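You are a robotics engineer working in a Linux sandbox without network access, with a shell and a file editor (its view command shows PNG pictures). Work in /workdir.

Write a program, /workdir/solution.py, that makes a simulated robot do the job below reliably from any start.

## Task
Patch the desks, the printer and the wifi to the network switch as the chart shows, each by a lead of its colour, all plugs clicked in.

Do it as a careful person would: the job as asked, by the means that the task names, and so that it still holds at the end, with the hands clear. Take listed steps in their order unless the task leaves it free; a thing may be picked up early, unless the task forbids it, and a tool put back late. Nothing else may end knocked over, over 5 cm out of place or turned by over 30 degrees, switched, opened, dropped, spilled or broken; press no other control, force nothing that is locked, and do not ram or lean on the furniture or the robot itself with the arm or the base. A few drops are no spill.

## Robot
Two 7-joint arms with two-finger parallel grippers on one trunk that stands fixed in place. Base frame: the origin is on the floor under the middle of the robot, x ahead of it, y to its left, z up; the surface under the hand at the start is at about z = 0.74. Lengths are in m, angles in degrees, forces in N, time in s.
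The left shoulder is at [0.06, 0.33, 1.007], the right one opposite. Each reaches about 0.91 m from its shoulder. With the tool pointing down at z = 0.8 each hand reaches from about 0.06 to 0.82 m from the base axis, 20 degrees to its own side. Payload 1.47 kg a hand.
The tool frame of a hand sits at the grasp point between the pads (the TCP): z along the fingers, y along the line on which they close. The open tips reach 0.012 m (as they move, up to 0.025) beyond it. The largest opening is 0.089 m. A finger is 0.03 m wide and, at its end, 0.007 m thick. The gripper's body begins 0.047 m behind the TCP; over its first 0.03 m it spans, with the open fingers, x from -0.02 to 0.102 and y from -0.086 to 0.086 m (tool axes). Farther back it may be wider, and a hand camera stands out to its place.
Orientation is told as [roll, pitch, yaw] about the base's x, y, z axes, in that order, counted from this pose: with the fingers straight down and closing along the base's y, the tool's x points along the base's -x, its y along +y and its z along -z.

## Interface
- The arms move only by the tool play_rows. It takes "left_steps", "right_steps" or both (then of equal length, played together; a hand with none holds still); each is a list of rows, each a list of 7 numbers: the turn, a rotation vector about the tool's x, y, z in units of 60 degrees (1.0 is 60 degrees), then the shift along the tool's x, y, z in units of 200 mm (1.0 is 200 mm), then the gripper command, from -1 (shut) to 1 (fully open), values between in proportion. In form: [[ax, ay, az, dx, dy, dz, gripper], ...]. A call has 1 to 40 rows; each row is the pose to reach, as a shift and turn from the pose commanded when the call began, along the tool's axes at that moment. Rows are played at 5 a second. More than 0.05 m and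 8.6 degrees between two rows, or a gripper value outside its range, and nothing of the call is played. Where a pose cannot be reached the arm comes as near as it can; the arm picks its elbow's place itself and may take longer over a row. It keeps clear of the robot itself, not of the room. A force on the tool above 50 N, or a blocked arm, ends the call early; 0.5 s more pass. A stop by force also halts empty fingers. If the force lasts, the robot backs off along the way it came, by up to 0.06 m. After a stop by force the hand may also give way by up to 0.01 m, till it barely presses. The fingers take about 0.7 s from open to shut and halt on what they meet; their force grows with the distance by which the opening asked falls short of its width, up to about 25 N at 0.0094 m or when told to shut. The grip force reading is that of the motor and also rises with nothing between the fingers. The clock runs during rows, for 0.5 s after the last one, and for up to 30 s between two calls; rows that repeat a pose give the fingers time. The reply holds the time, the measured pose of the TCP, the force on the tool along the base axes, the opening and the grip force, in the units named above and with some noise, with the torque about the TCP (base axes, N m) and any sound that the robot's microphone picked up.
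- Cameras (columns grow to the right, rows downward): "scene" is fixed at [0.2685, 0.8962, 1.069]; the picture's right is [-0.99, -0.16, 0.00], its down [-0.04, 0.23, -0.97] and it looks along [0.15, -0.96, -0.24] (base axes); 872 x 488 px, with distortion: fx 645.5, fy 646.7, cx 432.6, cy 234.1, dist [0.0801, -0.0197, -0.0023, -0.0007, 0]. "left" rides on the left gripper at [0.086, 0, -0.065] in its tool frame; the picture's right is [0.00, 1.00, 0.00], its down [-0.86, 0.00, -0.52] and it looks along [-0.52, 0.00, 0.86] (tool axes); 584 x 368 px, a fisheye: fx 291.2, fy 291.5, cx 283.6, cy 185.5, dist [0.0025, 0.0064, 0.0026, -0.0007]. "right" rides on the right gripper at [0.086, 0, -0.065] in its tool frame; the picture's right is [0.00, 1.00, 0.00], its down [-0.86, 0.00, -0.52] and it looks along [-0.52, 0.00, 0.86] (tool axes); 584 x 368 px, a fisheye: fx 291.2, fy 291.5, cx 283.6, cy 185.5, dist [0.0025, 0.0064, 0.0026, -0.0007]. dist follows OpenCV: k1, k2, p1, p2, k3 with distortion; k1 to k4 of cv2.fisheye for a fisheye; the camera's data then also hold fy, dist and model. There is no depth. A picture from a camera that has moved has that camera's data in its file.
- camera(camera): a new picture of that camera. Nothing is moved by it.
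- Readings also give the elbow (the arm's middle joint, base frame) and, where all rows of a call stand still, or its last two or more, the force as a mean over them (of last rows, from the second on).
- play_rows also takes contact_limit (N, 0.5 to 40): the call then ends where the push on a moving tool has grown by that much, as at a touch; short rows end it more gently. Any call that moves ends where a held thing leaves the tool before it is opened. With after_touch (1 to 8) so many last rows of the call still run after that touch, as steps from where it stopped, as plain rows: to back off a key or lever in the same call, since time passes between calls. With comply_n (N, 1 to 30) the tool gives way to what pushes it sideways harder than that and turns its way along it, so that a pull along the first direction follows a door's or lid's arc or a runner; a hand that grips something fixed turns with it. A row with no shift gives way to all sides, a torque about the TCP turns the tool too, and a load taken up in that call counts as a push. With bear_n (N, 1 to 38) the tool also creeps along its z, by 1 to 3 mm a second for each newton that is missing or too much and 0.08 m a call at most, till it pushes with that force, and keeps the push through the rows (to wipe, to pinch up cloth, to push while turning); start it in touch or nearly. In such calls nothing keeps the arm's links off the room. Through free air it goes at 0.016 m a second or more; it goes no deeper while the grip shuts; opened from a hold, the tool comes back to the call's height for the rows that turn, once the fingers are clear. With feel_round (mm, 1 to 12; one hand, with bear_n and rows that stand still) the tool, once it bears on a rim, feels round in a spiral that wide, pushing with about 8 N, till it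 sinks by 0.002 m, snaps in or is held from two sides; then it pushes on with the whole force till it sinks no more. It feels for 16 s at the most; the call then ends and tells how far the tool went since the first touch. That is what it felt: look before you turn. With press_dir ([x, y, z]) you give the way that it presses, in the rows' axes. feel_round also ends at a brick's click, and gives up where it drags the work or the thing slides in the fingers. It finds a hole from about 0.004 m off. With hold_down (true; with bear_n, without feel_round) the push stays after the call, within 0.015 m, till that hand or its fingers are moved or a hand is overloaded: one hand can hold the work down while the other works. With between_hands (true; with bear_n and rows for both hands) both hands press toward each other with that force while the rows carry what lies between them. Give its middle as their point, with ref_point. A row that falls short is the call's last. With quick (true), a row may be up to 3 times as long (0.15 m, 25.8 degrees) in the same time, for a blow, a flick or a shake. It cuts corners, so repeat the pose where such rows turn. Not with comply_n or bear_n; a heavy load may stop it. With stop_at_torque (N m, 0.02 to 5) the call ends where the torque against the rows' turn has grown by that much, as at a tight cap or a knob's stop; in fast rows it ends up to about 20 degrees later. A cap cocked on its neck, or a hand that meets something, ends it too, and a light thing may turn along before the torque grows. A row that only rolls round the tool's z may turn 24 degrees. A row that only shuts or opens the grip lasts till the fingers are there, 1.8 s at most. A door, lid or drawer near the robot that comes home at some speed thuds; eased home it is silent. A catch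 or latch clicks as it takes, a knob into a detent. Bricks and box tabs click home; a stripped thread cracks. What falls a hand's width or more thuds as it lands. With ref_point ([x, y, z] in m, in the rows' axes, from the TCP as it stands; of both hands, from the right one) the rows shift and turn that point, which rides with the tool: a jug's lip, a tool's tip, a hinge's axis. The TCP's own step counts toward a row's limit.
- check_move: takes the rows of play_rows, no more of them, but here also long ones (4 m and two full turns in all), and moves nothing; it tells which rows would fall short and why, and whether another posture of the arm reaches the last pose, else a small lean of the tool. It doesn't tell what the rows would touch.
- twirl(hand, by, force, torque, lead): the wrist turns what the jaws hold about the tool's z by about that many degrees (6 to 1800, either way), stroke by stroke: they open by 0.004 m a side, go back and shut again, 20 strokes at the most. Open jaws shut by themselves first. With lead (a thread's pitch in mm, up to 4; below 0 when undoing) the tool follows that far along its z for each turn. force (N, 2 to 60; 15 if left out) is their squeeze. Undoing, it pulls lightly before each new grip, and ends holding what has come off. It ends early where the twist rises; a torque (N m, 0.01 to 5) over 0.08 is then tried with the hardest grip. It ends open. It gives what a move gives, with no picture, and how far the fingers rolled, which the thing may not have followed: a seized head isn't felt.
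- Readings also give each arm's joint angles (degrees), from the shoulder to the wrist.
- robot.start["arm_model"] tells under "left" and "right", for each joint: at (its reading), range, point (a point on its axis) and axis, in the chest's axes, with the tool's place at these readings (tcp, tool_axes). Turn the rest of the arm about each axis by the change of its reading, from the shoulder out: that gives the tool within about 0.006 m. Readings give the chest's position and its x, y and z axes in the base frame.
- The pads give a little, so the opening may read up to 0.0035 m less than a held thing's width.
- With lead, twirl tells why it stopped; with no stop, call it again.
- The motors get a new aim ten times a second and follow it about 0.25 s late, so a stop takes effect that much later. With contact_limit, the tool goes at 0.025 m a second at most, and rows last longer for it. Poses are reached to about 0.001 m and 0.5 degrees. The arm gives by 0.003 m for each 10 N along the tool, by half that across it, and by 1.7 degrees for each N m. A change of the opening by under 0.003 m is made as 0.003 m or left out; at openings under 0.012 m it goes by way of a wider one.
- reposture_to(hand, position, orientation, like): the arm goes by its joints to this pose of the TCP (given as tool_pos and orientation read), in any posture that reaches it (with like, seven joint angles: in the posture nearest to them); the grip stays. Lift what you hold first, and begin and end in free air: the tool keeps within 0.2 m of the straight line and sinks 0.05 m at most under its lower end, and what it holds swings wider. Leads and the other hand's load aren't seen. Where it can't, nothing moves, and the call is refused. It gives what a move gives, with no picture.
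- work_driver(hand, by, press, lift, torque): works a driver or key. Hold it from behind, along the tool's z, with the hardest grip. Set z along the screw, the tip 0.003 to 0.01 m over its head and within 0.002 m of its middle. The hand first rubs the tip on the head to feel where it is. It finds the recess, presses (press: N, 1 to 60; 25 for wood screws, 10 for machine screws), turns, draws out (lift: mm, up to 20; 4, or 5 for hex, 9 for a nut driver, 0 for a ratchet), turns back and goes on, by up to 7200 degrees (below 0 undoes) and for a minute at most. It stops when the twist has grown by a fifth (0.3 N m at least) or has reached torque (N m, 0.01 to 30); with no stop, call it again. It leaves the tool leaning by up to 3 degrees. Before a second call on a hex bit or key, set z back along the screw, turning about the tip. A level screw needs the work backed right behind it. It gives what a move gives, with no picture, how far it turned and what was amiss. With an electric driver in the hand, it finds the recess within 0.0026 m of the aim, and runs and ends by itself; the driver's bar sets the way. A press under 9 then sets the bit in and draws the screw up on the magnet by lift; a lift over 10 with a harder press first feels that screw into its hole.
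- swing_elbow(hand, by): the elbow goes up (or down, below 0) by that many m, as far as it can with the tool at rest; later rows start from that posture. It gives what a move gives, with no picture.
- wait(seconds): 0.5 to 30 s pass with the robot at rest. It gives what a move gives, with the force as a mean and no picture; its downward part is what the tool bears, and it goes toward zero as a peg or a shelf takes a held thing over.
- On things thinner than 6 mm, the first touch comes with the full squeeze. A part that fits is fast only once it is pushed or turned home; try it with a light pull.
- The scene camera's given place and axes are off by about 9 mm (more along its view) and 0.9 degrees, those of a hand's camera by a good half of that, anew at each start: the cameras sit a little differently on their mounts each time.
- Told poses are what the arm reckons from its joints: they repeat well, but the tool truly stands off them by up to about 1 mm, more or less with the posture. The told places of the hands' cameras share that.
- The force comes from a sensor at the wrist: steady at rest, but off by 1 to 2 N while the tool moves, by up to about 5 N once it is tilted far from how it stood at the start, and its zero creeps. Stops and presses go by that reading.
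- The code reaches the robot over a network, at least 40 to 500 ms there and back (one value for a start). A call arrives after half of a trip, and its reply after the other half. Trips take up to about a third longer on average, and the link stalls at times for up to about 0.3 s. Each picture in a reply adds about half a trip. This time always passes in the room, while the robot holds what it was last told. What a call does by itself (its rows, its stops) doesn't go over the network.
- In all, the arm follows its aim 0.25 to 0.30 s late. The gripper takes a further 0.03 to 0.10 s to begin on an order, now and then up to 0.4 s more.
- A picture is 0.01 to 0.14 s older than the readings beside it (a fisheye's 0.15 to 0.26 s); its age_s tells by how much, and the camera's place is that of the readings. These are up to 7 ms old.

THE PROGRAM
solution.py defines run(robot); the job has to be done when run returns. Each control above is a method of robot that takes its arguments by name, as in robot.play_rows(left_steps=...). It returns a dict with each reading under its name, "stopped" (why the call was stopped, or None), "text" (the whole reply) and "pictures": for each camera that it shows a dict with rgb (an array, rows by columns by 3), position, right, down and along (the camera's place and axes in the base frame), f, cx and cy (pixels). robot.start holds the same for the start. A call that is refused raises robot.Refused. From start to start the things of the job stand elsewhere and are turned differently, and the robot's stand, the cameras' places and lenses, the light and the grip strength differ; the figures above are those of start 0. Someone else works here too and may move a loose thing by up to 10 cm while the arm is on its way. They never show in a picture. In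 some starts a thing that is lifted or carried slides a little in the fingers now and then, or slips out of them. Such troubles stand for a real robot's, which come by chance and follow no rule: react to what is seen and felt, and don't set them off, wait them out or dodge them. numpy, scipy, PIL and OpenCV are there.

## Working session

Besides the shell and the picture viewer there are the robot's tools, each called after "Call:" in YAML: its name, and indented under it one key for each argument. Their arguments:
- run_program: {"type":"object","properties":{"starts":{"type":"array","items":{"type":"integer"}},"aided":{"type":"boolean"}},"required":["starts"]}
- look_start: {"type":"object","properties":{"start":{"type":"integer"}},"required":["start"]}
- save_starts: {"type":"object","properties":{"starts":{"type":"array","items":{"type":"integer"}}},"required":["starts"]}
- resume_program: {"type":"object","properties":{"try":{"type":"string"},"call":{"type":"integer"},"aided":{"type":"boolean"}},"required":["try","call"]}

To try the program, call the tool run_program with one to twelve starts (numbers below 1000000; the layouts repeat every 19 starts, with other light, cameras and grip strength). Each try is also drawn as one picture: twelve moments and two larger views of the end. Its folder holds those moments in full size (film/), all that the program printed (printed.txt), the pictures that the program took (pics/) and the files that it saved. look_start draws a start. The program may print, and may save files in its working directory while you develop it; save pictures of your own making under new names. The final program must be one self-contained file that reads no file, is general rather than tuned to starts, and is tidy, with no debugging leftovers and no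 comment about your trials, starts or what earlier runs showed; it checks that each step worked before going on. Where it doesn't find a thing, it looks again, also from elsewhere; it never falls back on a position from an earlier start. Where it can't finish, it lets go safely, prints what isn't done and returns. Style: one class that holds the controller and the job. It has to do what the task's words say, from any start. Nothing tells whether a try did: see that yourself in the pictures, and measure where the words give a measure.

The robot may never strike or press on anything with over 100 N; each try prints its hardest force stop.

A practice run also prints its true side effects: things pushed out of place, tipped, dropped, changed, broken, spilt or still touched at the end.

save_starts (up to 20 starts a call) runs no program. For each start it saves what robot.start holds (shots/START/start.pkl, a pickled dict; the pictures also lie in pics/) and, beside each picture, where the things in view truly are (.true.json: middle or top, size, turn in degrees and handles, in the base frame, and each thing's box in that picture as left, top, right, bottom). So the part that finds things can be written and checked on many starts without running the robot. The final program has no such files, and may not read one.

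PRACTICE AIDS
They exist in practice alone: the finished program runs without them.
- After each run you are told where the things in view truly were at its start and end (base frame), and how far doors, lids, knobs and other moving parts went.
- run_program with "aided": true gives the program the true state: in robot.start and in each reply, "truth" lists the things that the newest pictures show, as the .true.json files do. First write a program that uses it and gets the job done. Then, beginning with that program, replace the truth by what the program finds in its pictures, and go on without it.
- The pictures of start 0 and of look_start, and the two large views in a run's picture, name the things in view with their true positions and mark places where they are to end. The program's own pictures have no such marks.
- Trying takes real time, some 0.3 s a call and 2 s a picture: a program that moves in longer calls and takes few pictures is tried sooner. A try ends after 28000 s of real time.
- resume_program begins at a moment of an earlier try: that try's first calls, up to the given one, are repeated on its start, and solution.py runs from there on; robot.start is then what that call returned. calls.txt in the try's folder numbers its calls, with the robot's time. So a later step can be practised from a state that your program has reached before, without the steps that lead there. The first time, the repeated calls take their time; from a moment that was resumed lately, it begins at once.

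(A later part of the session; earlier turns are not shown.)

View /workdir/tmp/a.png

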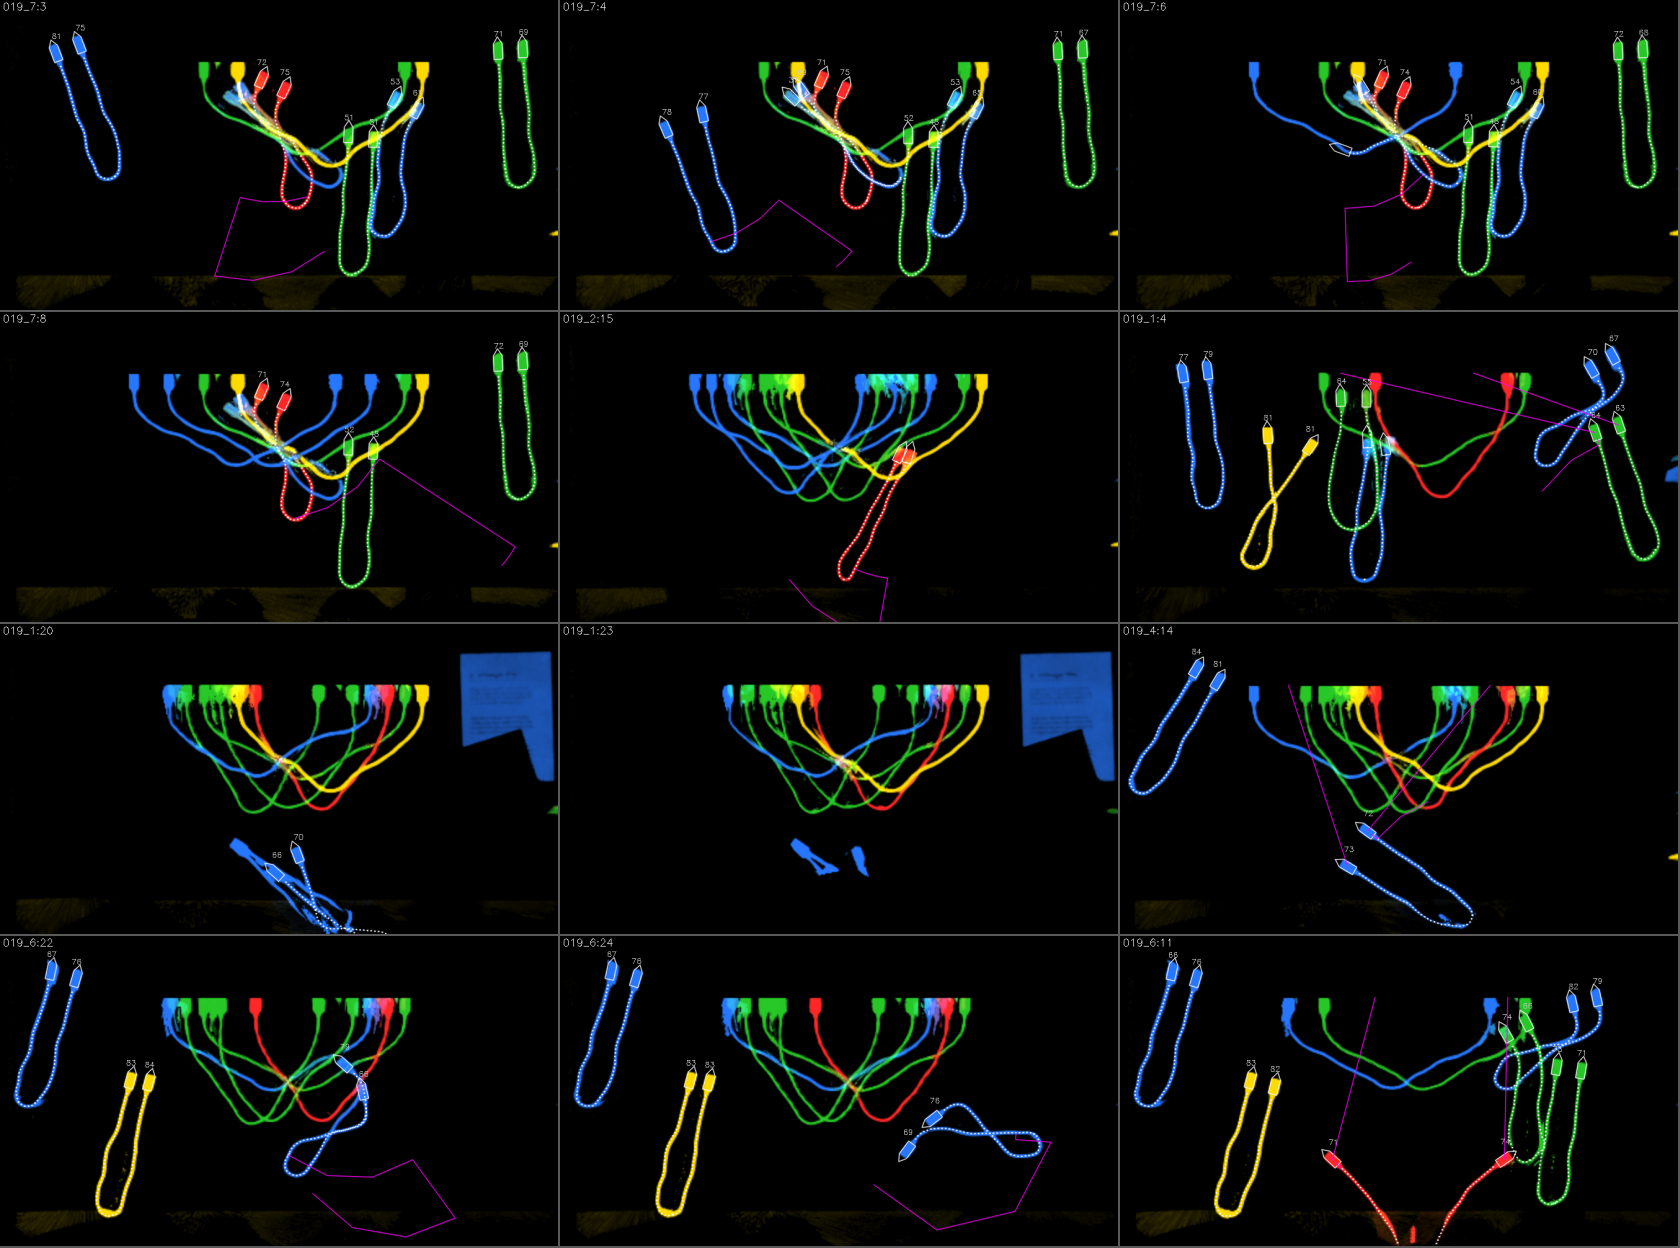

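```bash
cd /workdir && ls && wc -l src/*.py && cat build.sh && cat src/a_head.py
```

```text
__pycache__
build.sh
data
e1.py
e2.py
e3.py
e4.py
e5.py
e6.py
eb.py
ed.py
ex.py
fk.py
geo.py
ih.py
ih2.py
ih3.py
ih4.py
ih5.py
ins.py
lib0.py
lib1.py
limit.txt
ls.py
mk.sh
mn.py
mont.py
mp.py
old
pics
ports.py
ports2.py
ps.py
ps2.py
rp.py
runs
sheet.py
shots
sm.py
solution.py
src
st.sh
start0
t1.py
t10.py
t11.py
t12.py
t13.py
t14.py
t15.py
t16.py
t17.py
t18.py
t19.py
t2.py
t20.py
t21.py
t22.py
t23.py
t24.py
t25.py
t3.py
t4.py
t5.py
t6.py
t7.py
t8.py
t9.py
tmp
vz.py
  257 src/a_head.py
   60 src/b_chart.py
  364 src/c_leads.py
   85 src/d_plan.py
  715 src/e_job.py
  106 src/z_dev.py
 1587 total
#!/bin/bash
# ./build.sh [final]
cd /workdir
cat src/[a-y]_*.py > tmp/final.py
if [ "$1" = final ]; then cp tmp/final.py solution.py; else cat tmp/final.py src/z_dev.py > solution.py; fi
cat tmp/final.py src/z_dev.py > tmp/dev.py
python3 -m py_compile solution.py && wc -l solution.py
"""Patch the panel to the network switch as the chart shows.

The hand cameras are calibrated on the two rows of ports and the chart is read.
Then, plug by plug, the bench is surveyed, the leads are traced, and a plug is
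measured from close by, picked up and pushed home until it clicks. A plug that is
covered, out of reach or on its side is first moved to a clear spot.
"""
import contextlib
import functools
import itertools
from types import SimpleNamespace

import cv2
import numpy as np
from scipy.ndimage import gaussian_filter1d, map_coordinates
from scipy.optimize import least_squares, linear_sum_assignment
from scipy.spatial.transform import Rotation

HANDS = ("left", "right")
SIDE = {"left": 1, "right": -1}
OTHER = {"left": "right", "right": "left"}
BOX_OF = {"left": "panel", "right": "switch"}
COLOURS = ("blue", "green", "yellow", "red")
UP = np.array([0.0, 0.0, 1.0])

# The equipment. Lengths are in m, angles in degrees, forces in N.
TABLE_Z = 0.74
PORTS = 8
PORT_PITCH = 0.028
PORT_HEIGHT = 0.040                     # above the table
BOX_SIZE = (0.085, 0.25, 0.075)         # depth, width, height
TABLE_DEPTH = 0.35                      # from the front edge to the boxes
RACK = np.array([[-0.30, -0.70, 0.0], [-0.02, -0.45, 0.255]])   # corners, from the boxes' middle
BODY = np.array([0.025, 0.014, 0.012])  # a plug's coloured body: length, width, height
NOSE_TIP = 0.027                        # ahead of the body's middle
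BOOT_END = 0.022                        # behind it
SEATED_DEPTH = 0.0125                   # of the nose's tip in a port
CATCH_DEPTH = 0.0075                    # where the catch begins to resist
CORD_LENGTH = 0.42
CORD_STEP = 0.006                       # between the points of a traced cord

# The robot.
SHOULDER = np.array([0.06, 0.33])
REACH = 0.70                            # of the wrist from the shoulder, at the bench's height
FAR_TILT = 8                            # of a hand, back toward the robot, for a port beyond that
FULL_OPENING = 0.089
LOOK_OPENING = 0.014                    # the fingers hide least when nearly shut
TIP_LENGTH = 0.0245                     # from the TCP to the nearly shut finger tips
CAMERA_IN_TOOL = np.array([0.086, 0.0, -0.065])
ELBOW_UP = [0.0, 0.0, 0.0, 110.0, 0.0, 90.0, -130.0]     # joint angles
WRIST = 0.27                            # behind the TCP
SPREAD = 0.155                          # between the two plugs as the second is taken
LEAN = 20                               # of the first hand, away from the second
SWING_Z = 0.82
CARRY_Z = 0.855
TRAVEL_Z = 0.90
HANGING_Z = 0.97                        # a lead held by both plugs is off the table
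PARKING_Z = 1.06                        # over the file rack
GRIP_HEIGHT = TIP_LENGTH - 0.001        # over a plug's middle: the fingers pass over cords and seated plugs

# A plug's aim at a port: its nose's depth, left and up, and its roll and pitch.
INWARD = np.array([1.0, 0, 0, 0, 0])
SAG = np.array([0, 0, -0.43, 0, 170])   # of the arm under a push, for each m that it lags
SEARCH = np.array([(0, left * 0.002, up * 0.0025, roll * 5, pitch * 6) for left, up, roll, pitch in (
    (0, 0, 0, 0), (0, 1, 0, 0), (0, 0, 0, 1), (0, 0, 0, -1), (0, -1, 0, 0), (0, 2, 0, 0), (1, 0, 0, 0), (-1, 0, 0, 0),
    (0, -2, 0, 0), (0, 0, 1, 0), (0, 0, -1, 0), (0, 0, 0, 2), (0, 0, 0, -2), (0, 3, 0, 0),
    (1, 1, 0, 0), (-1, 1, 0, 0), (1, -1, 0, 0), (-1, -1, 0, 0))])


# ---------------------------------------------------------------- geometry

def tool_axes(roll=0.0, pitch=0.0, yaw=0.0):
    """The tool's axes, as columns, for an orientation as the robot tells it."""
    turn = Rotation.from_euler("xyz", [roll, pitch, yaw], degrees=True)
    return turn.as_matrix() @ np.diag([-1.0, 1.0, -1.0])


def wrap(angle):
    return (angle + 180) % 360 - 180


def direction(heading):
    """The level unit vector of a heading."""
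    return np.array([np.cos(np.radians(heading)), np.sin(np.radians(heading)), 0 * heading])


def heading_of(vector):
    return np.degrees(np.arctan2(vector[1], vector[0]))


def turned(pose, centre, angle):
    """A pose turned about the vertical through a centre."""
    offset = Rotation.from_euler("z", angle, degrees=True).apply([*(pose[:2] - centre[:2]), 0])
    return np.array([*(centre[:2] + offset[:2]), *pose[2:5], pose[5] + angle])


def at_height(pose, z):
    return np.array([*pose[:2], z, *pose[3:]])


def lattice(*axes):
    """All combinations of the values along each axis, one to a row."""
    return np.stack(np.meshgrid(*axes, indexing="ij"), -1).reshape(-1, len(axes))


def port_place(box, port, right=0.0, down=0.0):
    """A point on a box's face, counted from the middle of one of its ports."""
    across, down = np.broadcast_arrays((port - (PORTS - 1) / 2) * PORT_PITCH + right, down)
    return box[:3] - across[..., None] * direction(box[3] + 90) - down[..., None] * UP


def inside_box(box, points, margin=0.0):
    """Whether points lie in a box, given by the middle of its ports and its heading."""
    offset = points - box[:3]
    depth, across = offset @ direction(box[3]), offset @ direction(box[3] + 90)
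    return ((depth > -margin) & (depth < BOX_SIZE[0] + margin)
            & (np.abs(across) < BOX_SIZE[1] / 2 + margin)
            & (offset[..., 2] < BOX_SIZE[2] - PORT_HEIGHT + margin))


# ---------------------------------------------------------------- cameras

def make_view(picture, mount=None):
    """A hand camera's picture, its place corrected by the mount's shift and turn."""
    left, _, right = np.linalg.svd(np.array([picture[k] for k in ("right", "down", "along")]).T)
    view = SimpleNamespace(
        rgb=np.asarray(picture["rgb"], np.float32), told_axes=left @ right,
        told_centre=np.array(picture["position"], float), dist=np.array(picture["dist"]),
        focal=np.array([picture["f"], picture["fy"]]),
        middle=np.array([picture["cx"], picture["cy"]]))
    return remount(view, np.zeros(6) if mount is None else mount)


def remount(view, mount):
    view.centre = view.told_centre + view.told_axes @ mount[:3]
    view.axes = view.told_axes @ Rotation.from_rotvec(mount[3:]).as_matrix()
    return view


def project(view, points):
    """The fisheye pixels of points in the base frame."""
    local = (points - view.centre) @ view.axes
    radius = np.hypot(local[..., 0], local[..., 1])
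    angle = np.arctan2(radius, local[..., 2])
    bent = angle * np.polyval([*view.dist[::-1], 1.0], angle * angle)
    return local[..., :2] * (bent / np.maximum(radius, 1e-9))[..., None] * view.focal + view.middle


def lookup(image, pixels):
    """An image's values at any array of (column, row) places; zero outside it."""
    flat = pixels.reshape(-1, 2).astype(np.float32)
    padded = np.pad(flat, ((0, -len(flat) % 1024), (0, 0))).reshape(-1, 1024, 2)
    values = cv2.remap(image, padded, None, cv2.INTER_LINEAR)
    return values.reshape(-1, *image.shape[2:])[:len(flat)].reshape(pixels.shape[:-1] + image.shape[2:])


def brightness(view, points):
    """The picture's red and green at points; blue would drown the switch's print."""
    return lookup(view.rgb, project(view, points))[..., :2].mean(-1)


# ---------------------------------------------------------------- ports

def port_template(kind, cell, blur):
    """A port: dark on the white panel, a bright frame on the dark switch."""
    fine = 8
    across, up = (np.abs(np.arange(-n * fine - fine // 2, n * fine + fine // 2) + 0.5) * cell / fine
                  for n in (round(0.011 / cell), round(0.009 / cell)))
    outside = np.maximum(across[None] - 0.007, up[:, None] - 0.005)
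    if kind == "panel":
        shades = np.where(outside < 0, 0.0, 1.0)
    else:
        shades = np.select([outside < -0.0003, outside < 0.0005], [0.25, 1.0], 0.0)
    shades = cv2.resize(shades.astype(np.float32), None, fx=1 / fine, fy=1 / fine,
                        interpolation=cv2.INTER_AREA)
    return cv2.GaussianBlur(shades, (0, 0), blur / cell)


def find_box(view, kind):
    """Search a picture for a row of ports; give the match and the box's rough place."""
    cell, level = 0.001, TABLE_Z + PORT_HEIGHT
    ys, zs = view.centre[1] + 0.4 - cell * np.arange(800), level + 0.02 - cell * np.arange(40)
    grid_y, grid_z = np.meshgrid(ys, zs)
    step = round(PORT_PITCH / cell)
    best = (-1.0, None)
    for x in np.arange(view.centre[0] + 0.12, view.centre[0] + 0.5, 0.008):
        face = brightness(view, np.stack([np.full_like(grid_y, x), grid_y, grid_z], -1))
        template = port_template(kind, cell, np.hypot(x - view.centre[0], view.centre[2] - level) / view.focal[0])
        match = cv2.dilate(cv2.matchTemplate(face, template, cv2.TM_CCOEFF_NORMED), np.ones((5, 3), np.uint8))
        width = match.shape[1] - (PORTS - 1) * step
        comb = sum(match[:, k * step:k * step + width] for k in range(PORTS)) / PORTS
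        row, column = np.unravel_index(comb.argmax(), comb.shape)
        if comb[row, column] > best[0]:
            y = ys[column + template.shape[1] // 2] - (PORTS - 1) / 2 * PORT_PITCH
            ray = np.array([x, y, zs[row + template.shape[0] // 2]]) - view.centre
            best = (comb[row, column], np.append(view.centre + ray * (level - view.centre[2]) / ray[2], 0.0))
    return best


def measure_ports(view, box, kind, search):
    """The pixels of the ports that a picture shows well, near where they are expected."""
    cell = 0.0004
    right, down = (cell * np.arange(-n, n + 1) for n in (round((h + search) / cell) for h in (0.011, 0.009)))
    found = []
    for port in range(PORTS):
        place = port_place(box, port)
        pixel, sight = project(view, place), place - view.centre
        distance = np.linalg.norm(sight)
        if np.any(np.abs(pixel - view.middle) > view.middle - 20) or sight @ direction(box[3]) < 0.45 * distance:
            continue
        face = brightness(view, port_place(box, port, right[None], down[:, None]))
        match = cv2.matchTemplate(face, port_template(kind, cell, distance / view.focal[0]), cv2.TM_CCOEFF_NORMED)
        row, column = np.unravel_index(match.argmax(), match.shape)
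        if match[row, column] < (0.9 if kind == "panel" else 0.6) \
                or not (0 < row < match.shape[0] - 1 and 0 < column < match.shape[1] - 1):
            continue
        shift = []
        for line, k in ((match[row], column), (match[:, column], row)):
            before, peak, after = line[k - 1:k + 2]
            shift.append(cell * (k - (len(line) - 1) / 2 + 0.5 * (before - after) / min(before - 2 * peak + after, -1e-9)))
        found.append((port, project(view, port_place(box, port, *shift))))
    return found


def calibrate(views, boxes, mounts):
    """Fit the boxes' places and the cameras' mounts to the ports in the views.

    Gives the boxes, the mounts and how many ports of each box agree with the fit.
    """
    def unpack(values):
        return dict(zip(boxes, values[:8].reshape(2, 4))), dict(zip(HANDS, values[8:].reshape(2, 6)))

    def misses(values):
        placed, mounted = unpack(values)
        return [project(remount(view, mounted[view.hand]), port_place(placed[kind], ports)) - pixels
                for view, kind, ports, pixels in seen]

    def residuals(values):
        miss = np.concatenate([np.zeros((0, 2)), *misses(values)]).ravel()
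        return np.concatenate([
            miss / (1 + (miss / (search * 250)) ** 2) ** 0.25,
            (values[8:].reshape(2, 6) / np.repeat([0.004, 0.007], 3)).ravel(),
            (values[[2, 6]] - TABLE_Z - PORT_HEIGHT) / 0.0001, values[[3, 7]] / 0.3])

    values = np.concatenate([*boxes.values(), *mounts.values()])
    for search in (0.012, 0.008, 0.004):
        placed, mounted = unpack(values)
        seen = []
        for view, kind in itertools.product(views, boxes):
            found = measure_ports(remount(view, mounted[view.hand]), placed[kind], kind, search)
            if len(found) >= 3:
                seen.append((view, kind, *map(np.array, zip(*found))))
        values = least_squares(residuals, values, x_scale="jac").x
    agreed = dict.fromkeys(boxes, 0)
    for (_, kind, _, _), miss in zip(seen, misses(values)):
        agreed[kind] += int(np.sum(np.linalg.norm(miss, axis=1) < 2.0))
    return (*unpack(values), agreed)
```

```bash
cd /workdir && cat src/e_job.py | head -520
```

```text
# ---------------------------------------------------------------- the controller and the job

class Patcher:
    """Moves the two arms and patches the leads.

    A tool pose is x, y, z, roll, pitch and yaw; its yaw counts on past half a turn.
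    """

    def __init__(self, robot):
        self.robot, self.reply, self.sounds = robot, robot.start, ""
        self.pose = {hand: np.zeros(6) for hand in HANDS}
        self.pose = {hand: self.measured(hand) for hand in HANDS}
        self.opening = dict.fromkeys(HANDS, LOOK_OPENING)
        self.mounts = {hand: np.zeros(6) for hand in HANDS}
        self.boxes, self.middle, self.labels, self.jobs = {}, None, {}, []
        self.tried = []         # places of earlier grasps that did not patch a lead
        self.in_hand = None     # where the lead that is being worked on was last laid

    # ------------------------------------------------------------ moving

    def measured(self, hand):
        pose = np.array([*self.reply[f"{hand}_tool_pos"], *self.reply[f"{hand}_orientation"]], float)
        pose[5] = self.pose[hand][5] + wrap(pose[5] - self.pose[hand][5])
        return pose

    def force(self, hand):
        return np.array(self.reply[f"{hand}_ft_force"], float)

    def width(self, hand):
        return self.reply[f"{hand}_opening"]

    def row(self, hand, pose):
        axes = tool_axes(*self.pose[hand][3:])
        turn = Rotation.from_matrix(axes.T @ tool_axes(*pose[3:])).as_rotvec(degrees=True)
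        shift = axes.T @ (pose[:3] - self.pose[hand][:3])
        return [*map(float, turn / 60), *map(float, shift / 0.2), 2 * self.opening[hand] / FULL_OPENING - 1]

    def move(self, routes, step=0.045, hold=1, pressing=False, **limits):
        """Take the hands through their poses in straight lines; false if they were stopped or fell short.

        Unless a hand is pressing, and so stands off its aim, its pose is then read anew.
        """
        stops = np.array([[self.pose[hand], *route, *route[-1:] * (max(map(len, routes.values())) - len(route))]
                          for hand, route in routes.items()]).swapaxes(0, 1)
        path = []
        for start, end in itertools.pairwise(stops):
            count = np.linalg.norm((end - start).reshape(-1, 2, 3), axis=-1) / [step, min(600 * step, 8)]
            path += list(np.linspace(start, end, int(np.ceil(max(count.max(), 1))) + 1)[1:])
        path = np.array(path + path[-1:] * hold)
        self.sounds = ""
        for first in range(0, len(path), 20):
            parts = dict(zip(routes, path[first:first + 20].swapaxes(0, 1)))
            self.reply = self.robot.play_rows(
                **{f"{hand}_steps": [self.row(hand, pose) for pose in part] for hand, part in parts.items()}, **limits)
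            self.sounds += " ".join(line for line in self.reply["text"].splitlines() if "heard" in line)
            for hand, part in parts.items():
                self.pose[hand] = part[-1]
            stopped = self.reply["stopped"] or "out of reach" in self.reply["text"]
            if stopped:
                break
        if stopped or not pressing:
            self.pose.update({hand: self.measured(hand) for hand in routes})
        return not stopped

    def go(self, hand, *route, **options):
        return self.move({hand: route}, **options)

    def travel(self, poses, **options):
        """Take the hands through free air, over the file rack if it is in the way; after a stop, up."""
        lines = {hand: np.linspace(self.pose[hand], pose, 16) for hand, pose in poses.items()}
        blocked = [k for k, pose in enumerate(lines.get("right", [])) if self.middle is not None and self.in_rack(pose)]
        stops = [max(blocked[0] - 1, 0), min(blocked[-1] + 1, 15)] if blocked else []
        routes = {hand: [*(at_height(pose, PARKING_Z) if hand == "right" else pose for pose in line[stops]), line[-1]]
                  for hand, line in lines.items()}
        arrived = self.move(routes, **options)
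        if self.reply["stopped"]:
            self.move({hand: [self.pose[hand] + [0, 0, 0.05, 0, 0, 0]] for hand in poses}, step=0.01)
        elbow = self.reply["right_elbow"]
        if self.middle is not None and elbow[1] < self.middle[1] + RACK[1, 1] + 0.05 and elbow[2] < PARKING_Z + 0.1:
            with contextlib.suppress(self.robot.Refused):
                self.reply = self.robot.swing_elbow(hand="right", by=0.15)
        return arrived

    def grip(self, hand, opening):
        self.opening[hand] = opening
        self.go(hand, self.pose[hand], hold=0, pressing=True)

    def holding(self, hand):
        return self.opening[hand] == 0 and self.width(hand) > 0.002

    def carry(self, routes):
        """Move gently among the leads; if something catches, go a little back and give false."""
        for poses in zip(*routes.values()):
            starts = dict(self.pose)
            if not self.move({hand: [pose] for hand, pose in zip(routes, poses)}, step=0.02, hold=0, contact_limit=4):
                backs = {hand: starts[hand] - self.pose[hand] for hand in routes}
                self.move({hand: [self.pose[hand] + back * 0.02 / max(np.linalg.norm(back[:3]), 0.02)]
                           for hand, back in backs.items()}, step=0.01, hold=0)
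                return False
        return True

    def rise(self, hand):
        """Take the empty hand up out of the leads, trying to each side if a cord clings to it."""
        for aside in (0, 90, -90, 180):
            if self.carry({hand: [at_height(self.pose[hand], max(self.pose[hand][2], CARRY_Z))]}):
                return
            pose = self.pose[hand] + [*(0.02 * direction(aside)), 0, 0, 0]
            if self.gripper_clear(pose):
                self.carry({hand: [pose]})

    def lower(self, hand, pose):
        """Go gently down to a pose, or till something is touched and then a little back."""
        if not self.go(hand, pose, step=0.004, hold=0, contact_limit=3):
            self.go(hand, self.pose[hand] + [0, 0, 0.0008, 0, 0, 0], hold=0)

    def parking(self, hand):
        return np.array([0.36, SIDE[hand] * 0.42, PARKING_Z, 0, 0, SIDE[hand] * 60])

    def park(self):
        """Take both hands aside and raise the elbows, which creep outward as the arms work."""
        self.move({hand: [at_height(self.pose[hand], max(self.pose[hand][2], TRAVEL_Z))] for hand in HANDS}, hold=0)
        if not any(self.travel({hand: self.parking(hand) for hand in HANDS}) for _ in range(3)):
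            return
        for hand in HANDS:
            if np.abs(np.array(self.reply[f"{hand}_joint angles"])[[2, 4]]).max() > 15:
                pose = [*map(float, self.parking(hand))]
                with contextlib.suppress(self.robot.Refused):
                    self.reply = self.robot.reposture_to(hand=hand, position=pose[:3], orientation=pose[3:], like=ELBOW_UP)
                self.pose[hand] = self.measured(hand)

    def in_rack(self, pose):
        points = gripper_at(pose) - self.middle
        return np.all((points > RACK[0]) & (points < RACK[1]), axis=1).any()

    def gripper_clear(self, pose, margin=0.003):
        """Whether the gripper keeps off the boxes and the file rack at a pose."""
        return not (self.in_rack(pose) or any(inside_box(box, gripper_at(pose), margin).any() for box in self.boxes.values()))

    def can_stand(self, hand, pose):
        """Whether a hand can go to a pose, beside the other one if that is holding a plug."""
        return (reaches(hand, pose) and self.gripper_clear(pose)
                and (not self.holding(OTHER[hand]) or hands_apart(hand, pose, self.pose[OTHER[hand]])))

    # ------------------------------------------------------------ looking

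    def look(self, hand):
        view = make_view(self.robot.camera(camera=hand)["pictures"][hand], self.mounts[hand])
        view.hand, view.opening = hand, self.width(hand)
        return view

    def look_at_leads(self, hand):
        return add_layers(self.look(hand), self.boxes, self.middle, self.measured(hand))

    def camera_pose(self, centre, pitch, yaw=0.0):
        """The tool pose that puts the hand's camera at a place."""
        return np.array([*(centre - tool_axes(0, pitch, yaw) @ CAMERA_IN_TOOL), 0, pitch, yaw])

    def find_boxes(self):
        """Find the panel and the switch, calibrate the cameras on them and note their labels."""
        for back, aside in ((0, 0), (0.06, 0.08), (0.06, -0.08), (0.12, 0)):
            self.move({hand: [[0.42 - back, 0.04 + aside + SIDE[hand] * 0.16, 0.96, 0, -30, 0]] for hand in HANDS}, hold=2)
            views = [self.look(hand) for hand in HANDS]
            matches, boxes = zip(*[find_box(view, BOX_OF[view.hand]) for view in views])
            if matches[0] < 0.7 or matches[1] < 0.4 or boxes[0][1] - boxes[1][1] < 0.9 * BOX_SIZE[1]:
                continue
            boxes = dict(zip(HANDS, boxes))
            for distance, pitch, yaw in ((0.20, -30, 0), (0.19, -25, 22), (0.19, -25, -15), (0.19, -5, 0)):
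                sight = tool_axes(0, pitch - 20, yaw)[:, 2]
                self.move({hand: [self.camera_pose(boxes[hand][:3] - distance * sight, pitch, yaw)] for hand in HANDS}, hold=2)
                views += [self.look(hand) for hand in HANDS]
                if len(views) == 4:
                    boxes = {view.hand: find_box(view, BOX_OF[view.hand])[1] for view in views[2:]}
            boxes, mounts, agreed = calibrate(views, {BOX_OF[hand]: boxes[hand] for hand in HANDS}, self.mounts)
            if min(agreed.values()) >= 2 * PORTS:
                self.boxes, self.mounts = boxes, mounts
                self.middle = (boxes["panel"][:3] + boxes["switch"][:3]) / 2 - PORT_HEIGHT * UP
                for hand, kind in BOX_OF.items():
                    close = [remount(view, mounts[hand]) for view in views[2:] if view.hand == hand]
                    self.labels[kind] = port_labels(close, boxes[kind], kind)
                return True
        return False

    def find_jobs(self):
        """Read the chart behind the boxes until two pictures agree."""
        readings = []
        for hand, aside, height, pitch in (("left", 0, 0.35, -54), ("left", 0.03, 0.34, -58), ("left", -0.03, 0.37, -50),
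                                           ("right", 0, 0.35, -54), ("right", -0.03, 0.34, -58), ("right", 0.03, 0.37, -50)):
            self.travel({OTHER[hand]: self.parking(OTHER[hand])})
            self.travel({hand: np.array([*(self.middle + [-0.10, aside, height]), 0, pitch, 0])}, hold=2)
            jobs = read_chart(self.look(hand), self.middle, self.labels)
            if jobs and jobs in readings:
                self.jobs = jobs
                break
            readings.append(jobs)
        return bool(self.jobs)

    def map_from(self, views):
        arcs = [self.arc(job) for job in self.jobs if len(job.seated) == 2]
        return map_bench(views, self.middle, arcs)

    def survey(self, attempt):
        """Map the leads from ten places over the bench, which shift from one attempt to the next."""
        shift = 0.02 * min(attempt, 1) * direction(135 * attempt) - [0.01, 0.01, 0] * np.sign([attempt] * 3)
        self.opening = dict.fromkeys(HANDS, LOOK_OPENING)
        self.park()
        views = []
        for x, y, pitch in ((-0.07, 0.35, 13), (-0.20, 0.25, -6), (-0.13, 0.13, 20), (-0.34, 0.13, 6), (-0.29, 0.31, 10)):
            poses = {}
            for hand in HANDS:
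                centre = self.middle + (shift + [x, y, 0.29]) * [1, SIDE[hand], 1]
                centre[0] = min(centre[0], REACH - 0.08)
                bearing = SIDE[hand] * heading_of(centre[:2] + [0.08, 0] - SHOULDER * [1, SIDE[hand]])
                poses[hand] = self.camera_pose(centre, pitch, SIDE[hand] * max(bearing + 12, 0))
            self.travel(poses, hold=2)
            views += [self.look_at_leads(hand) for hand in HANDS]
        return self.map_from(views)

    def look_round(self, hand, pose):
        """Map the surroundings of a grasp with one hand's camera."""
        poses = [self.camera_pose(np.array([*(pose[:2] + 0.085 * direction(pose[5] + side)[:2]), TABLE_Z + 0.23]), 0, pose[5])
                 - [*(0.04 * direction(pose[5])), 0, 0, 0] for side in (0, 60, 120, 180, -120, -60)]
        poses = [at_height(pose, TRAVEL_Z), *filter(functools.partial(self.can_stand, hand), poses)]
        views = []
        for k in np.unique(np.linspace(0, len(poses) - 1, 4).round().astype(int)):
            self.travel({hand: poses[k]}, hold=2)
            views.append(self.look_at_leads(hand))
        return self.map_from(views)

    def port(self, job, kind):
        return port_place(self.boxes[kind], job.ports[kind])

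    def arc(self, job):
        return arc_outline([self.port(job, kind) for kind in self.boxes])

    def seated_pose(self, job, kind):
        heading = self.boxes[kind][3]
        return np.array([*(self.port(job, kind) - (NOSE_TIP - SEATED_DEPTH) * direction(heading)), 0, 0, heading])

    def seated_poses(self, colour):
        return [self.seated_pose(job, kind) for job in self.jobs if job.colour == colour for kind in job.seated]

    def check_seated(self, bench):
        """Reopen the ports that are seen to have lost their plugs."""
        for job in self.jobs:
            for kind in list(job.seated):
                body = self.seated_pose(job, kind)[:3] + lattice([-0.008, -0.004, 0.0], [-0.003, 0.003], [0.0])
                sights = [colours_at(view, body) for view in bench.views if len(steep_part(view, body))]
                shown = [colours.sum(-1).mean() for colours, seen in sights if seen.all()]
                if len(shown) >= 2 and np.median(shown) < 0.25:
                    job.seated.remove(kind)

    def find_leads(self, bench):
        """The leads that are still to be patched; one that is seated at one end has its job."""
        leads = []
        for colour in range(len(COLOURS)):
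            jobs = [job for job in self.jobs if job.colour == colour and len(job.seated) < 2]
            if not jobs:
                continue
            count = sum(2 - len(job.seated) for job in jobs)
            plugs = find_plugs(bench, colour, count, self.seated_poses(colour))
            anchors = [SimpleNamespace(colour=colour, pose=self.seated_pose(job, *job.seated), job=job) for job in jobs if job.seated]
            found = []
            for plug, other, sure in pair_plugs(bench, anchors + plugs, sum(plug.score > 0.5 for plug in plugs) == count):
                lead = make_lead(plug, other, sure)
                if hasattr(plug, "job"):
                    lead.job, lead.plugs = plug.job, {hand: other for hand in HANDS if BOX_OF[hand] not in plug.job.seated}
                if not hasattr(other, "job"):
                    found.append(lead)
            if len(found) < len(jobs) and not anchors and (guesses := find_stray(bench, colour, found)):
                found.append(make_lead(*guesses, False))
            leads += found
        return leads

    # ------------------------------------------------------------ planning
< truncated lines 277-293 >
...ion(plug.pose[5]) + GRIP_HEIGHT * UP
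            for (flip, pose), (opening, opening_cost) in itertools.product(
                    self.stances(hand, place, plug.pose[5], tilt), ((0.028, 0), (0.023, 0.1), (0.019, 0.3))):
                risk = clutter(bench, pose, opening, BODY[1]) / 150 + self.ill_luck(pose)
                if risk < daring:
                    grasps.append(SimpleNamespace(hand=hand, plug=plug, flip=flip, pose=pose, opening=opening, back=back, pitch=tilt,
                                                  cost=risk + back_cost + opening_cost + 0.4 * bool(flip)))
        return min(grasps, key=lambda grasp: grasp.cost, default=None)

    def plan_swing(self, first, second, bend):
        """The route that takes the first plug up and aside, its hand leaning out of the second one's way."""
        hand, side = first.hand, SIDE[first.hand]
        route = [at_height(first.pose, SWING_Z) + [*(0.012 * direction(heading_of(bend - first.pose[:2]))), 0, 0, 0]]
        coming = 0.8 * at_height(second.pose, TRAVEL_Z) + 0.2 * self.parking(second.hand)
        for angle in range(0, 91, 5):
            route.append(turned(route[0], bend, side * angle) - [0, 0, 0, 0, 0, 0.5 * side * angle])
            end = leaning(route[-1], first, LEAN)
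            if not self.can_stand(hand, route[-1]):
                return None
            if (np.linalg.norm(end[:2] - second.pose[:2]) > SPREAD and self.can_stand(hand, end)
                    and all(hands_apart(second.hand, pose, end, 0.035) for pose in (second.pose, coming))):
                return [route[0], route[len(route) // 2], end]
        return None

    def plan_pickup(self, bench, lead):
        """A grasp on each loose plug, and the first plug's swing."""
        job = self.job_for(lead)
        if lead.job:
            grasp = self.plan_grasp(bench, *next(iter(lead.plugs.items())), job)
            return grasp and SimpleNamespace(grasps=[grasp], swing=[], cost=grasp.cost)
        if not lead.sure or min(plan_at(bench, bench.off_arcs, plug.pose) for plug in lead.plugs.values()) < 0.01:
            return None
        plans = []
        for hand, plug in lead.plugs.items():
            other = lead.plugs[OTHER[hand]]
            first = self.plan_grasp(bench, hand, plug, job)
            second = first and self.plan_grasp(without(bench, [plug]), OTHER[hand], other, job)
            swing = second and self.plan_swing(first, second, lead.bend)
            if swing:
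                cost = (first.cost + second.cost + 2 * np.linalg.norm((swing[-1] - swing[0])[:2])
                        + underneath(bench, plug.cord[:-8], other.cord[:-8]))
                plans.append(SimpleNamespace(grasps=[first, second], swing=swing, cost=cost))
        return min(plans, key=lambda plan: plan.cost, default=None)

    def cord_holds(self, bench, colour, cord, indices):
        """The grasps on a cord at those of these points where it is seen on the table; among the patched leads they cost more."""
        heights = cord_heights(bench, cord)
        for k in indices:
            if np.isnan(heights[k]) or cord[k, 0] < bench.edge or plan_at(bench, bench.plans, cord[k])[colour] < 0.4:
                continue
            heading = heading_of(cord[k - 2] - cord[k + 2])
            bend = abs(wrap(heading_of(cord[k - 3] - cord[k]) - heading_of(cord[k] - cord[k + 3])))
            for hand, aside in itertools.product(HANDS, (0, 0.0025, -0.0025)):
                place = [*cord[k], max(heights[k] - 0.005, TABLE_Z - 0.001) + TIP_LENGTH] + aside * direction(heading + 90)
                for flip, pose in self.stances(hand, place, heading):
                    cost = (clutter(bench, pose, 0.014, 0.008) / 150 + self.ill_luck(pose) + bend / 60 + 40 * abs(aside)
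                            + 0.3 * bool(flip) - 0.5 * SIDE[hand] * pose[1] + 60 * max(0.025 - plan_at(bench, bench.off_arcs, pose), 0))
                    yield SimpleNamespace(hand=hand, pose=pose, opening=0.014, index=k, cost=cost)

    def can_follow(self, bench, hand, route):
        """Whether a hand can go along a route and down at its end, coming no nearer to the patched leads than it must."""
        off_arcs = plan_at(bench, bench.off_arcs + 0.001, np.linspace(route[:-1], route[1:], 6))
        return (off_arcs[off_arcs > 0].min(initial=1) >= min(off_arcs[0, 0], 0.015)
                and all(self.can_stand(hand, pose) for pose in [*route, at_height(route[-1], TABLE_Z + TIP_LENGTH)]))

    def plan_shift(self, bench, lead):
        """How to move one of a lead's plugs, by its cord, a little away from the other."""
        plans = []
        for taker, plug in lead.plugs.items():
            room = room_plan(without(bench, [plug]))
            for hold, angle in itertools.product(self.cord_holds(bench, plug.colour, plug.cord, range(3, 14, 2)), range(6, 31, 4)):
                lifted = at_height(hold.pose, hold.pose[2] + 0.025)
                route = [lifted, turned(lifted, lead.bend, SIDE[taker] * angle)]
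                end = turned(plug.pose, lead.bend, SIDE[taker] * angle)
                gap = np.linalg.norm(end[:2] - lead.plugs[OTHER[taker]].pose[:2])
                cost = hold.cost + 0.12 * hold.index + 3 * cramp(bench, room, end[[0, 1, 5]]) + 10 * abs(gap - 0.07)
                plans.append(SimpleNamespace(hold=hold, route=route, cost=cost))
        return next((plan for plan in sorted(plans, key=lambda plan: plan.cost) if self.can_follow(bench, plan.hold.hand, plan.route)), None)

    def stages(self):
        """Where two plugs can lie side by side, by x, y and heading, for both hands to take them; and how ill that suits."""
        stages, costs = [], []
        for x, y, heading in lattice(np.arange(-0.27, -0.07, 0.015), np.arange(-0.33, 0.33, 0.02), np.arange(-60, 61, 15)):
            middle = np.array([*(self.middle[:2] + [x, y]), TABLE_Z + TIP_LENGTH])
            flips = [min((abs(flip) for flip, _ in self.stances(hand, middle + [0.015, -SIDE[hand] * 0.015, 0], heading - SIDE[hand] * 10)),
                         default=np.inf) for hand in HANDS]
            if max(flips) < np.inf:
                stages.append([*middle[:2], heading])
                costs.append(sum(flips) / 450 + (heading / 60) ** 2 / 2)
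        return np.array(stages), np.array(costs)

    def plan_draw(self, bench, lead):
        """How to draw a lead by its bend to a stage: round its plugs, straight on with them trailing, and round again."""
        rest = without(bench, lead.plugs.values())
        room, floor = room_plan(rest), room_plan(rest, 0.012)
        start = np.mean([plug.pose[:2] for plug in lead.plugs.values()], axis=0)
        chord = heading_of(start - lead.bend)
        curl = lead.sure * wrap(heading_of(sum(direction(plug.pose[5]) for plug in lead.plugs.values())) - chord)
        stages, costs = self.stages
        chords, beside = stages[:, 2] - curl, 0.02 * direction(stages[:, 2] + 90).T
        bends = stages[:, :2] - np.linalg.norm(start - lead.bend) * direction(chords).T[:, :2]
        ways = stages[:, :2] - start
        lengths, trailing = np.linalg.norm(ways, axis=1), heading_of(-ways.T)
        paths, laid = (np.linspace(stages[:, :2], end, 12, endpoint=False) for end in (start, bends))
        turns = wrap(trailing - chord)
        costs = (costs + 3 * (cramp(bench, room, stages + beside) + cramp(bench, room, stages - beside))
                 + lengths * (2 + 12 * np.mean(plan_at(bench, floor, paths) < 0.022, axis=0))
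                 + 3 * np.mean(plan_at(bench, room, laid) < 0.025, axis=0)
                 + (np.abs(turns) + np.abs(wrap(chords - trailing))) / 150 + 30 * np.maximum(0.05 - lengths, 0)
                 + 100 * np.maximum(0.045 - plan_at(bench, bench.off_arcs, stages), 0)
                 + np.interp(bench.edge - bends[:, 0], [-0.015, 0.015, 0.03], [0, 0.45, 100])
                 + 100 * (np.abs(bends[:, 1] - self.middle[1]) > 0.38))
        holds = list(self.cord_holds(bench, lead.colour, lead.cord, range(15, len(lead.cord) - 15, 2)))
        for hold in holds:
            hold.cost += 0.06 * abs(hold.index - len(lead.cord) / 2)
        holds.sort(key=lambda hold: -hold.cost)
        holds = {(hold.hand, hold.pose[5] // 60, 2 * hold.index // len(lead.cord)): hold for hold in holds}.values()
        for hold, k in sorted(itertools.product(holds, np.argsort(costs)[:60]), key=lambda pair: pair[0].cost + costs[pair[1]]):
            lifted = at_height(hold.pose, TABLE_Z + (0.06 if plan_at(bench, bench.off_arcs, hold.pose) > 0.02 else 0.085))
            route = [turned(lifted, start, part * turns[k]) for part in (0, 0.33, 0.67, 1)]
            drawn = route[-1] + [*ways[k], 0, 0, 0, 0]
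            route += [turned(drawn, stages[k], part * wrap(chords[k] - trailing[k])) for part in (0, 0.33, 0.67, 1)]
            if self.can_follow(bench, hold.hand, route):
                return SimpleNamespace(hold=hold, route=route, cost=hold.cost + costs[k])
        return None

    def plan_move(self, bench, lead):
        """A lead that cannot be picked up has its plugs parted if they touch; else it is drawn into the clear."""
        places = np.array([plug.pose[:2] for plug in lead.plugs.values()])
        touching = np.linalg.norm(places[0] - places[1]) < 0.028 and plan_at(bench, bench.off_arcs, places).min() > 0.01
        return (lead.sure and touching and self.plan_shift(bench, lead)) or self.plan_draw(bench, lead)

    def job_for(self, lead):
        """A lead's own job, or else the widest open one of its colour, whose cord will cover least."""
        jobs = [job for job in self.jobs if job.colour == lead.colour and not job.seated]
        return lead.job or max(jobs, key=lambda job: np.ptp(self.arc(job)[:, 1]), default=None)

    def rank(self, bench, leads):
        """Order the leads: first the one in hand, then those that patched cords will cover, the top ones first."""
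        off_zone = distances(bench, zone_plan(bench, [self.arc(job) for job in self.jobs]))
        for lead in leads:
            lead.pickup = self.plan_pickup(bench, lead)
            places = np.array([plug.pose[:2] for plug in lead.plugs.values()])
            exposed = plan_at(bench, off_zone, places).min() < 0.02
            trapped = plan_at(bench, off_zone, lead.cord).max() < 0.04
            in_hand = self.in_hand is not None and np.linalg.norm(lead.cord - self.in_hand, axis=1).min() < 0.025
            lead.cost = ((lead.pickup.cost if lead.pickup else 1) - 10 * bool(lead.job) - 4 * in_hand - 3 * trapped
                         - exposed * (3 + 5 * (np.ptp(self.arc(self.job_for(lead))[:, 1]) - 0.25))
                         + 1.5 * sum(max(underneath(bench, lead.cord, other.cord), 0) for other in leads if other is not lead)
                         + 0.7 * sum(np.linalg.norm(lead.cord - place, axis=1).min() < 0.012 for place in self.tried))
        return sorted(leads, key=lambda lead: lead.cost)

    # ------------------------------------------------------------ handling

    def approach(self, hand, pose, opening):
        """Bring a hand over a pose while the other one, if empty, keeps aside."""
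        self.opening[hand] = opening
        poses = {other: self.parking(other) for other in HANDS if not self.holding(other)}
        above = at_height(pose, max(pose[2] + 0.07, TABLE_Z + 0.105))
        if not (self.travel({**poses, hand: at_height(pose, TRAVEL_Z)}, hold=0) and self.go(hand, above, hold=2)):
            return False
        miss = self.pose[hand] - above
        return np.linalg.norm(miss[:3]) < 0.006 and np.linalg.norm(miss[3:]) < 3

    def take(self, hand, pose):
        """Come down round a thing and shut the fingers; give the width held, or zero if stopped too high."""
        self.lower(hand, pose)
        if self.pose[hand][2] > pose[2] + 0.004:
            return 0.0
        self.grip(hand, 0.0)
        return self.width(hand)

    def let_go(self, hand, opening):
        self.grip(hand, opening)
        self.rise(hand)

    def put_down(self, hand):
        """Lower what a hand holds where it is, and let go."""
        if self.holding(hand):
            self.lower(hand, at_height(self.pose[hand], TABLE_Z + TIP_LENGTH + 0.002))
        self.in_hand = self.pose[hand][:2]
        self.grip(hand, self.width(hand) + 0.01)
        self.carry({hand: [self.pose[hand] + [0, 0, 0.018, 0, 0, 0]]})
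        self.let_go(hand, 0.055)

    def pick(self, bench, grasp):
        """Check from above that a plug is still there, and grip it; note its place in the hand."""
        hand, plug = grasp.hand, grasp.plug
        if not self.approach(hand, grasp.pose, grasp.opening):
            return False
        view = self.look_at_leads(hand)
        found = fit_plug([view, *bench.views], plug.colour, plug.pose, 0.6, 5).pose
        if plug_scores([view], plug.colour, found[None])[0] < 0.3:
            return False
        if found[2] < TABLE_Z + 0.0075:
            found[2], found[4] = TABLE_Z + BODY[2] / 2, 0.0
        turn = wrap(found[5] - plug.pose[5])
        pose = np.array([*(found[:3] - grasp.back * direction(found[5]) + GRIP_HEIGHT * UP), *grasp.pose[3:5], grasp.pose[5] + turn])
        self.go(hand, at_height(pose, self.pose[hand][2] - 0.015), hold=0)
        if not 0.011 < self.take(hand, pose) < 0.0165:
            self.let_go(hand, grasp.opening)
            return False
        offset = (found[:3] - self.measured(hand)[:3]) @ plug_axes(np.array([0, 0, 0, 0, -grasp.pitch, found[5]]))
        grasp.ahead, grasp.below = offset[0], -offset[2]
        if self.width(hand) < 0.0134:       # the plug lies on its side: tip it over
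            lifted = at_height(self.pose[hand], CARRY_Z)
            self.carry({hand: [lifted, lifted + [0, 0, 0, -50 * SIDE[hand], 0, 0]]})
            self.put_down(hand)
        return self.holding(hand)

    def find_partner(self, grasp, others):
        """Map the second plug of a lead anew, as the first one may have dragged it along, but not up to another lead's."""
        colour, place = grasp.plug.colour, grasp.plug.pose[:2]
        bench = self.look_round(grasp.hand, grasp.pose)
        radius = min([0.11, *(0.6 * np.linalg.norm(other.pose[:2] - place) for other in others if other.colour == colour)])
        plugs = [plug for plug in find_plugs(bench, colour, 3, self.seated_poses(colour))
                 if np.linalg.norm(plug.pose[:2] - place) < radius]
        return bench, min(plugs, key=lambda plug: np.linalg.norm(plug.pose[:2] - place), default=None)

    def pick_up(self, bench, plan, job, others):
        """Take each loose plug of a lead in its hand; give the grasps, or none after laying it back."""
        first, second = plan.grasps[0], plan.grasps[-1]
        if not self.pick(bench, first):
            return []
        if first is second:
            return [first]
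        further = leaning(plan.swing[-1] + 0.4 * (plan.swing[-1] - plan.swing[-2]), first, 2 * LEAN)
```

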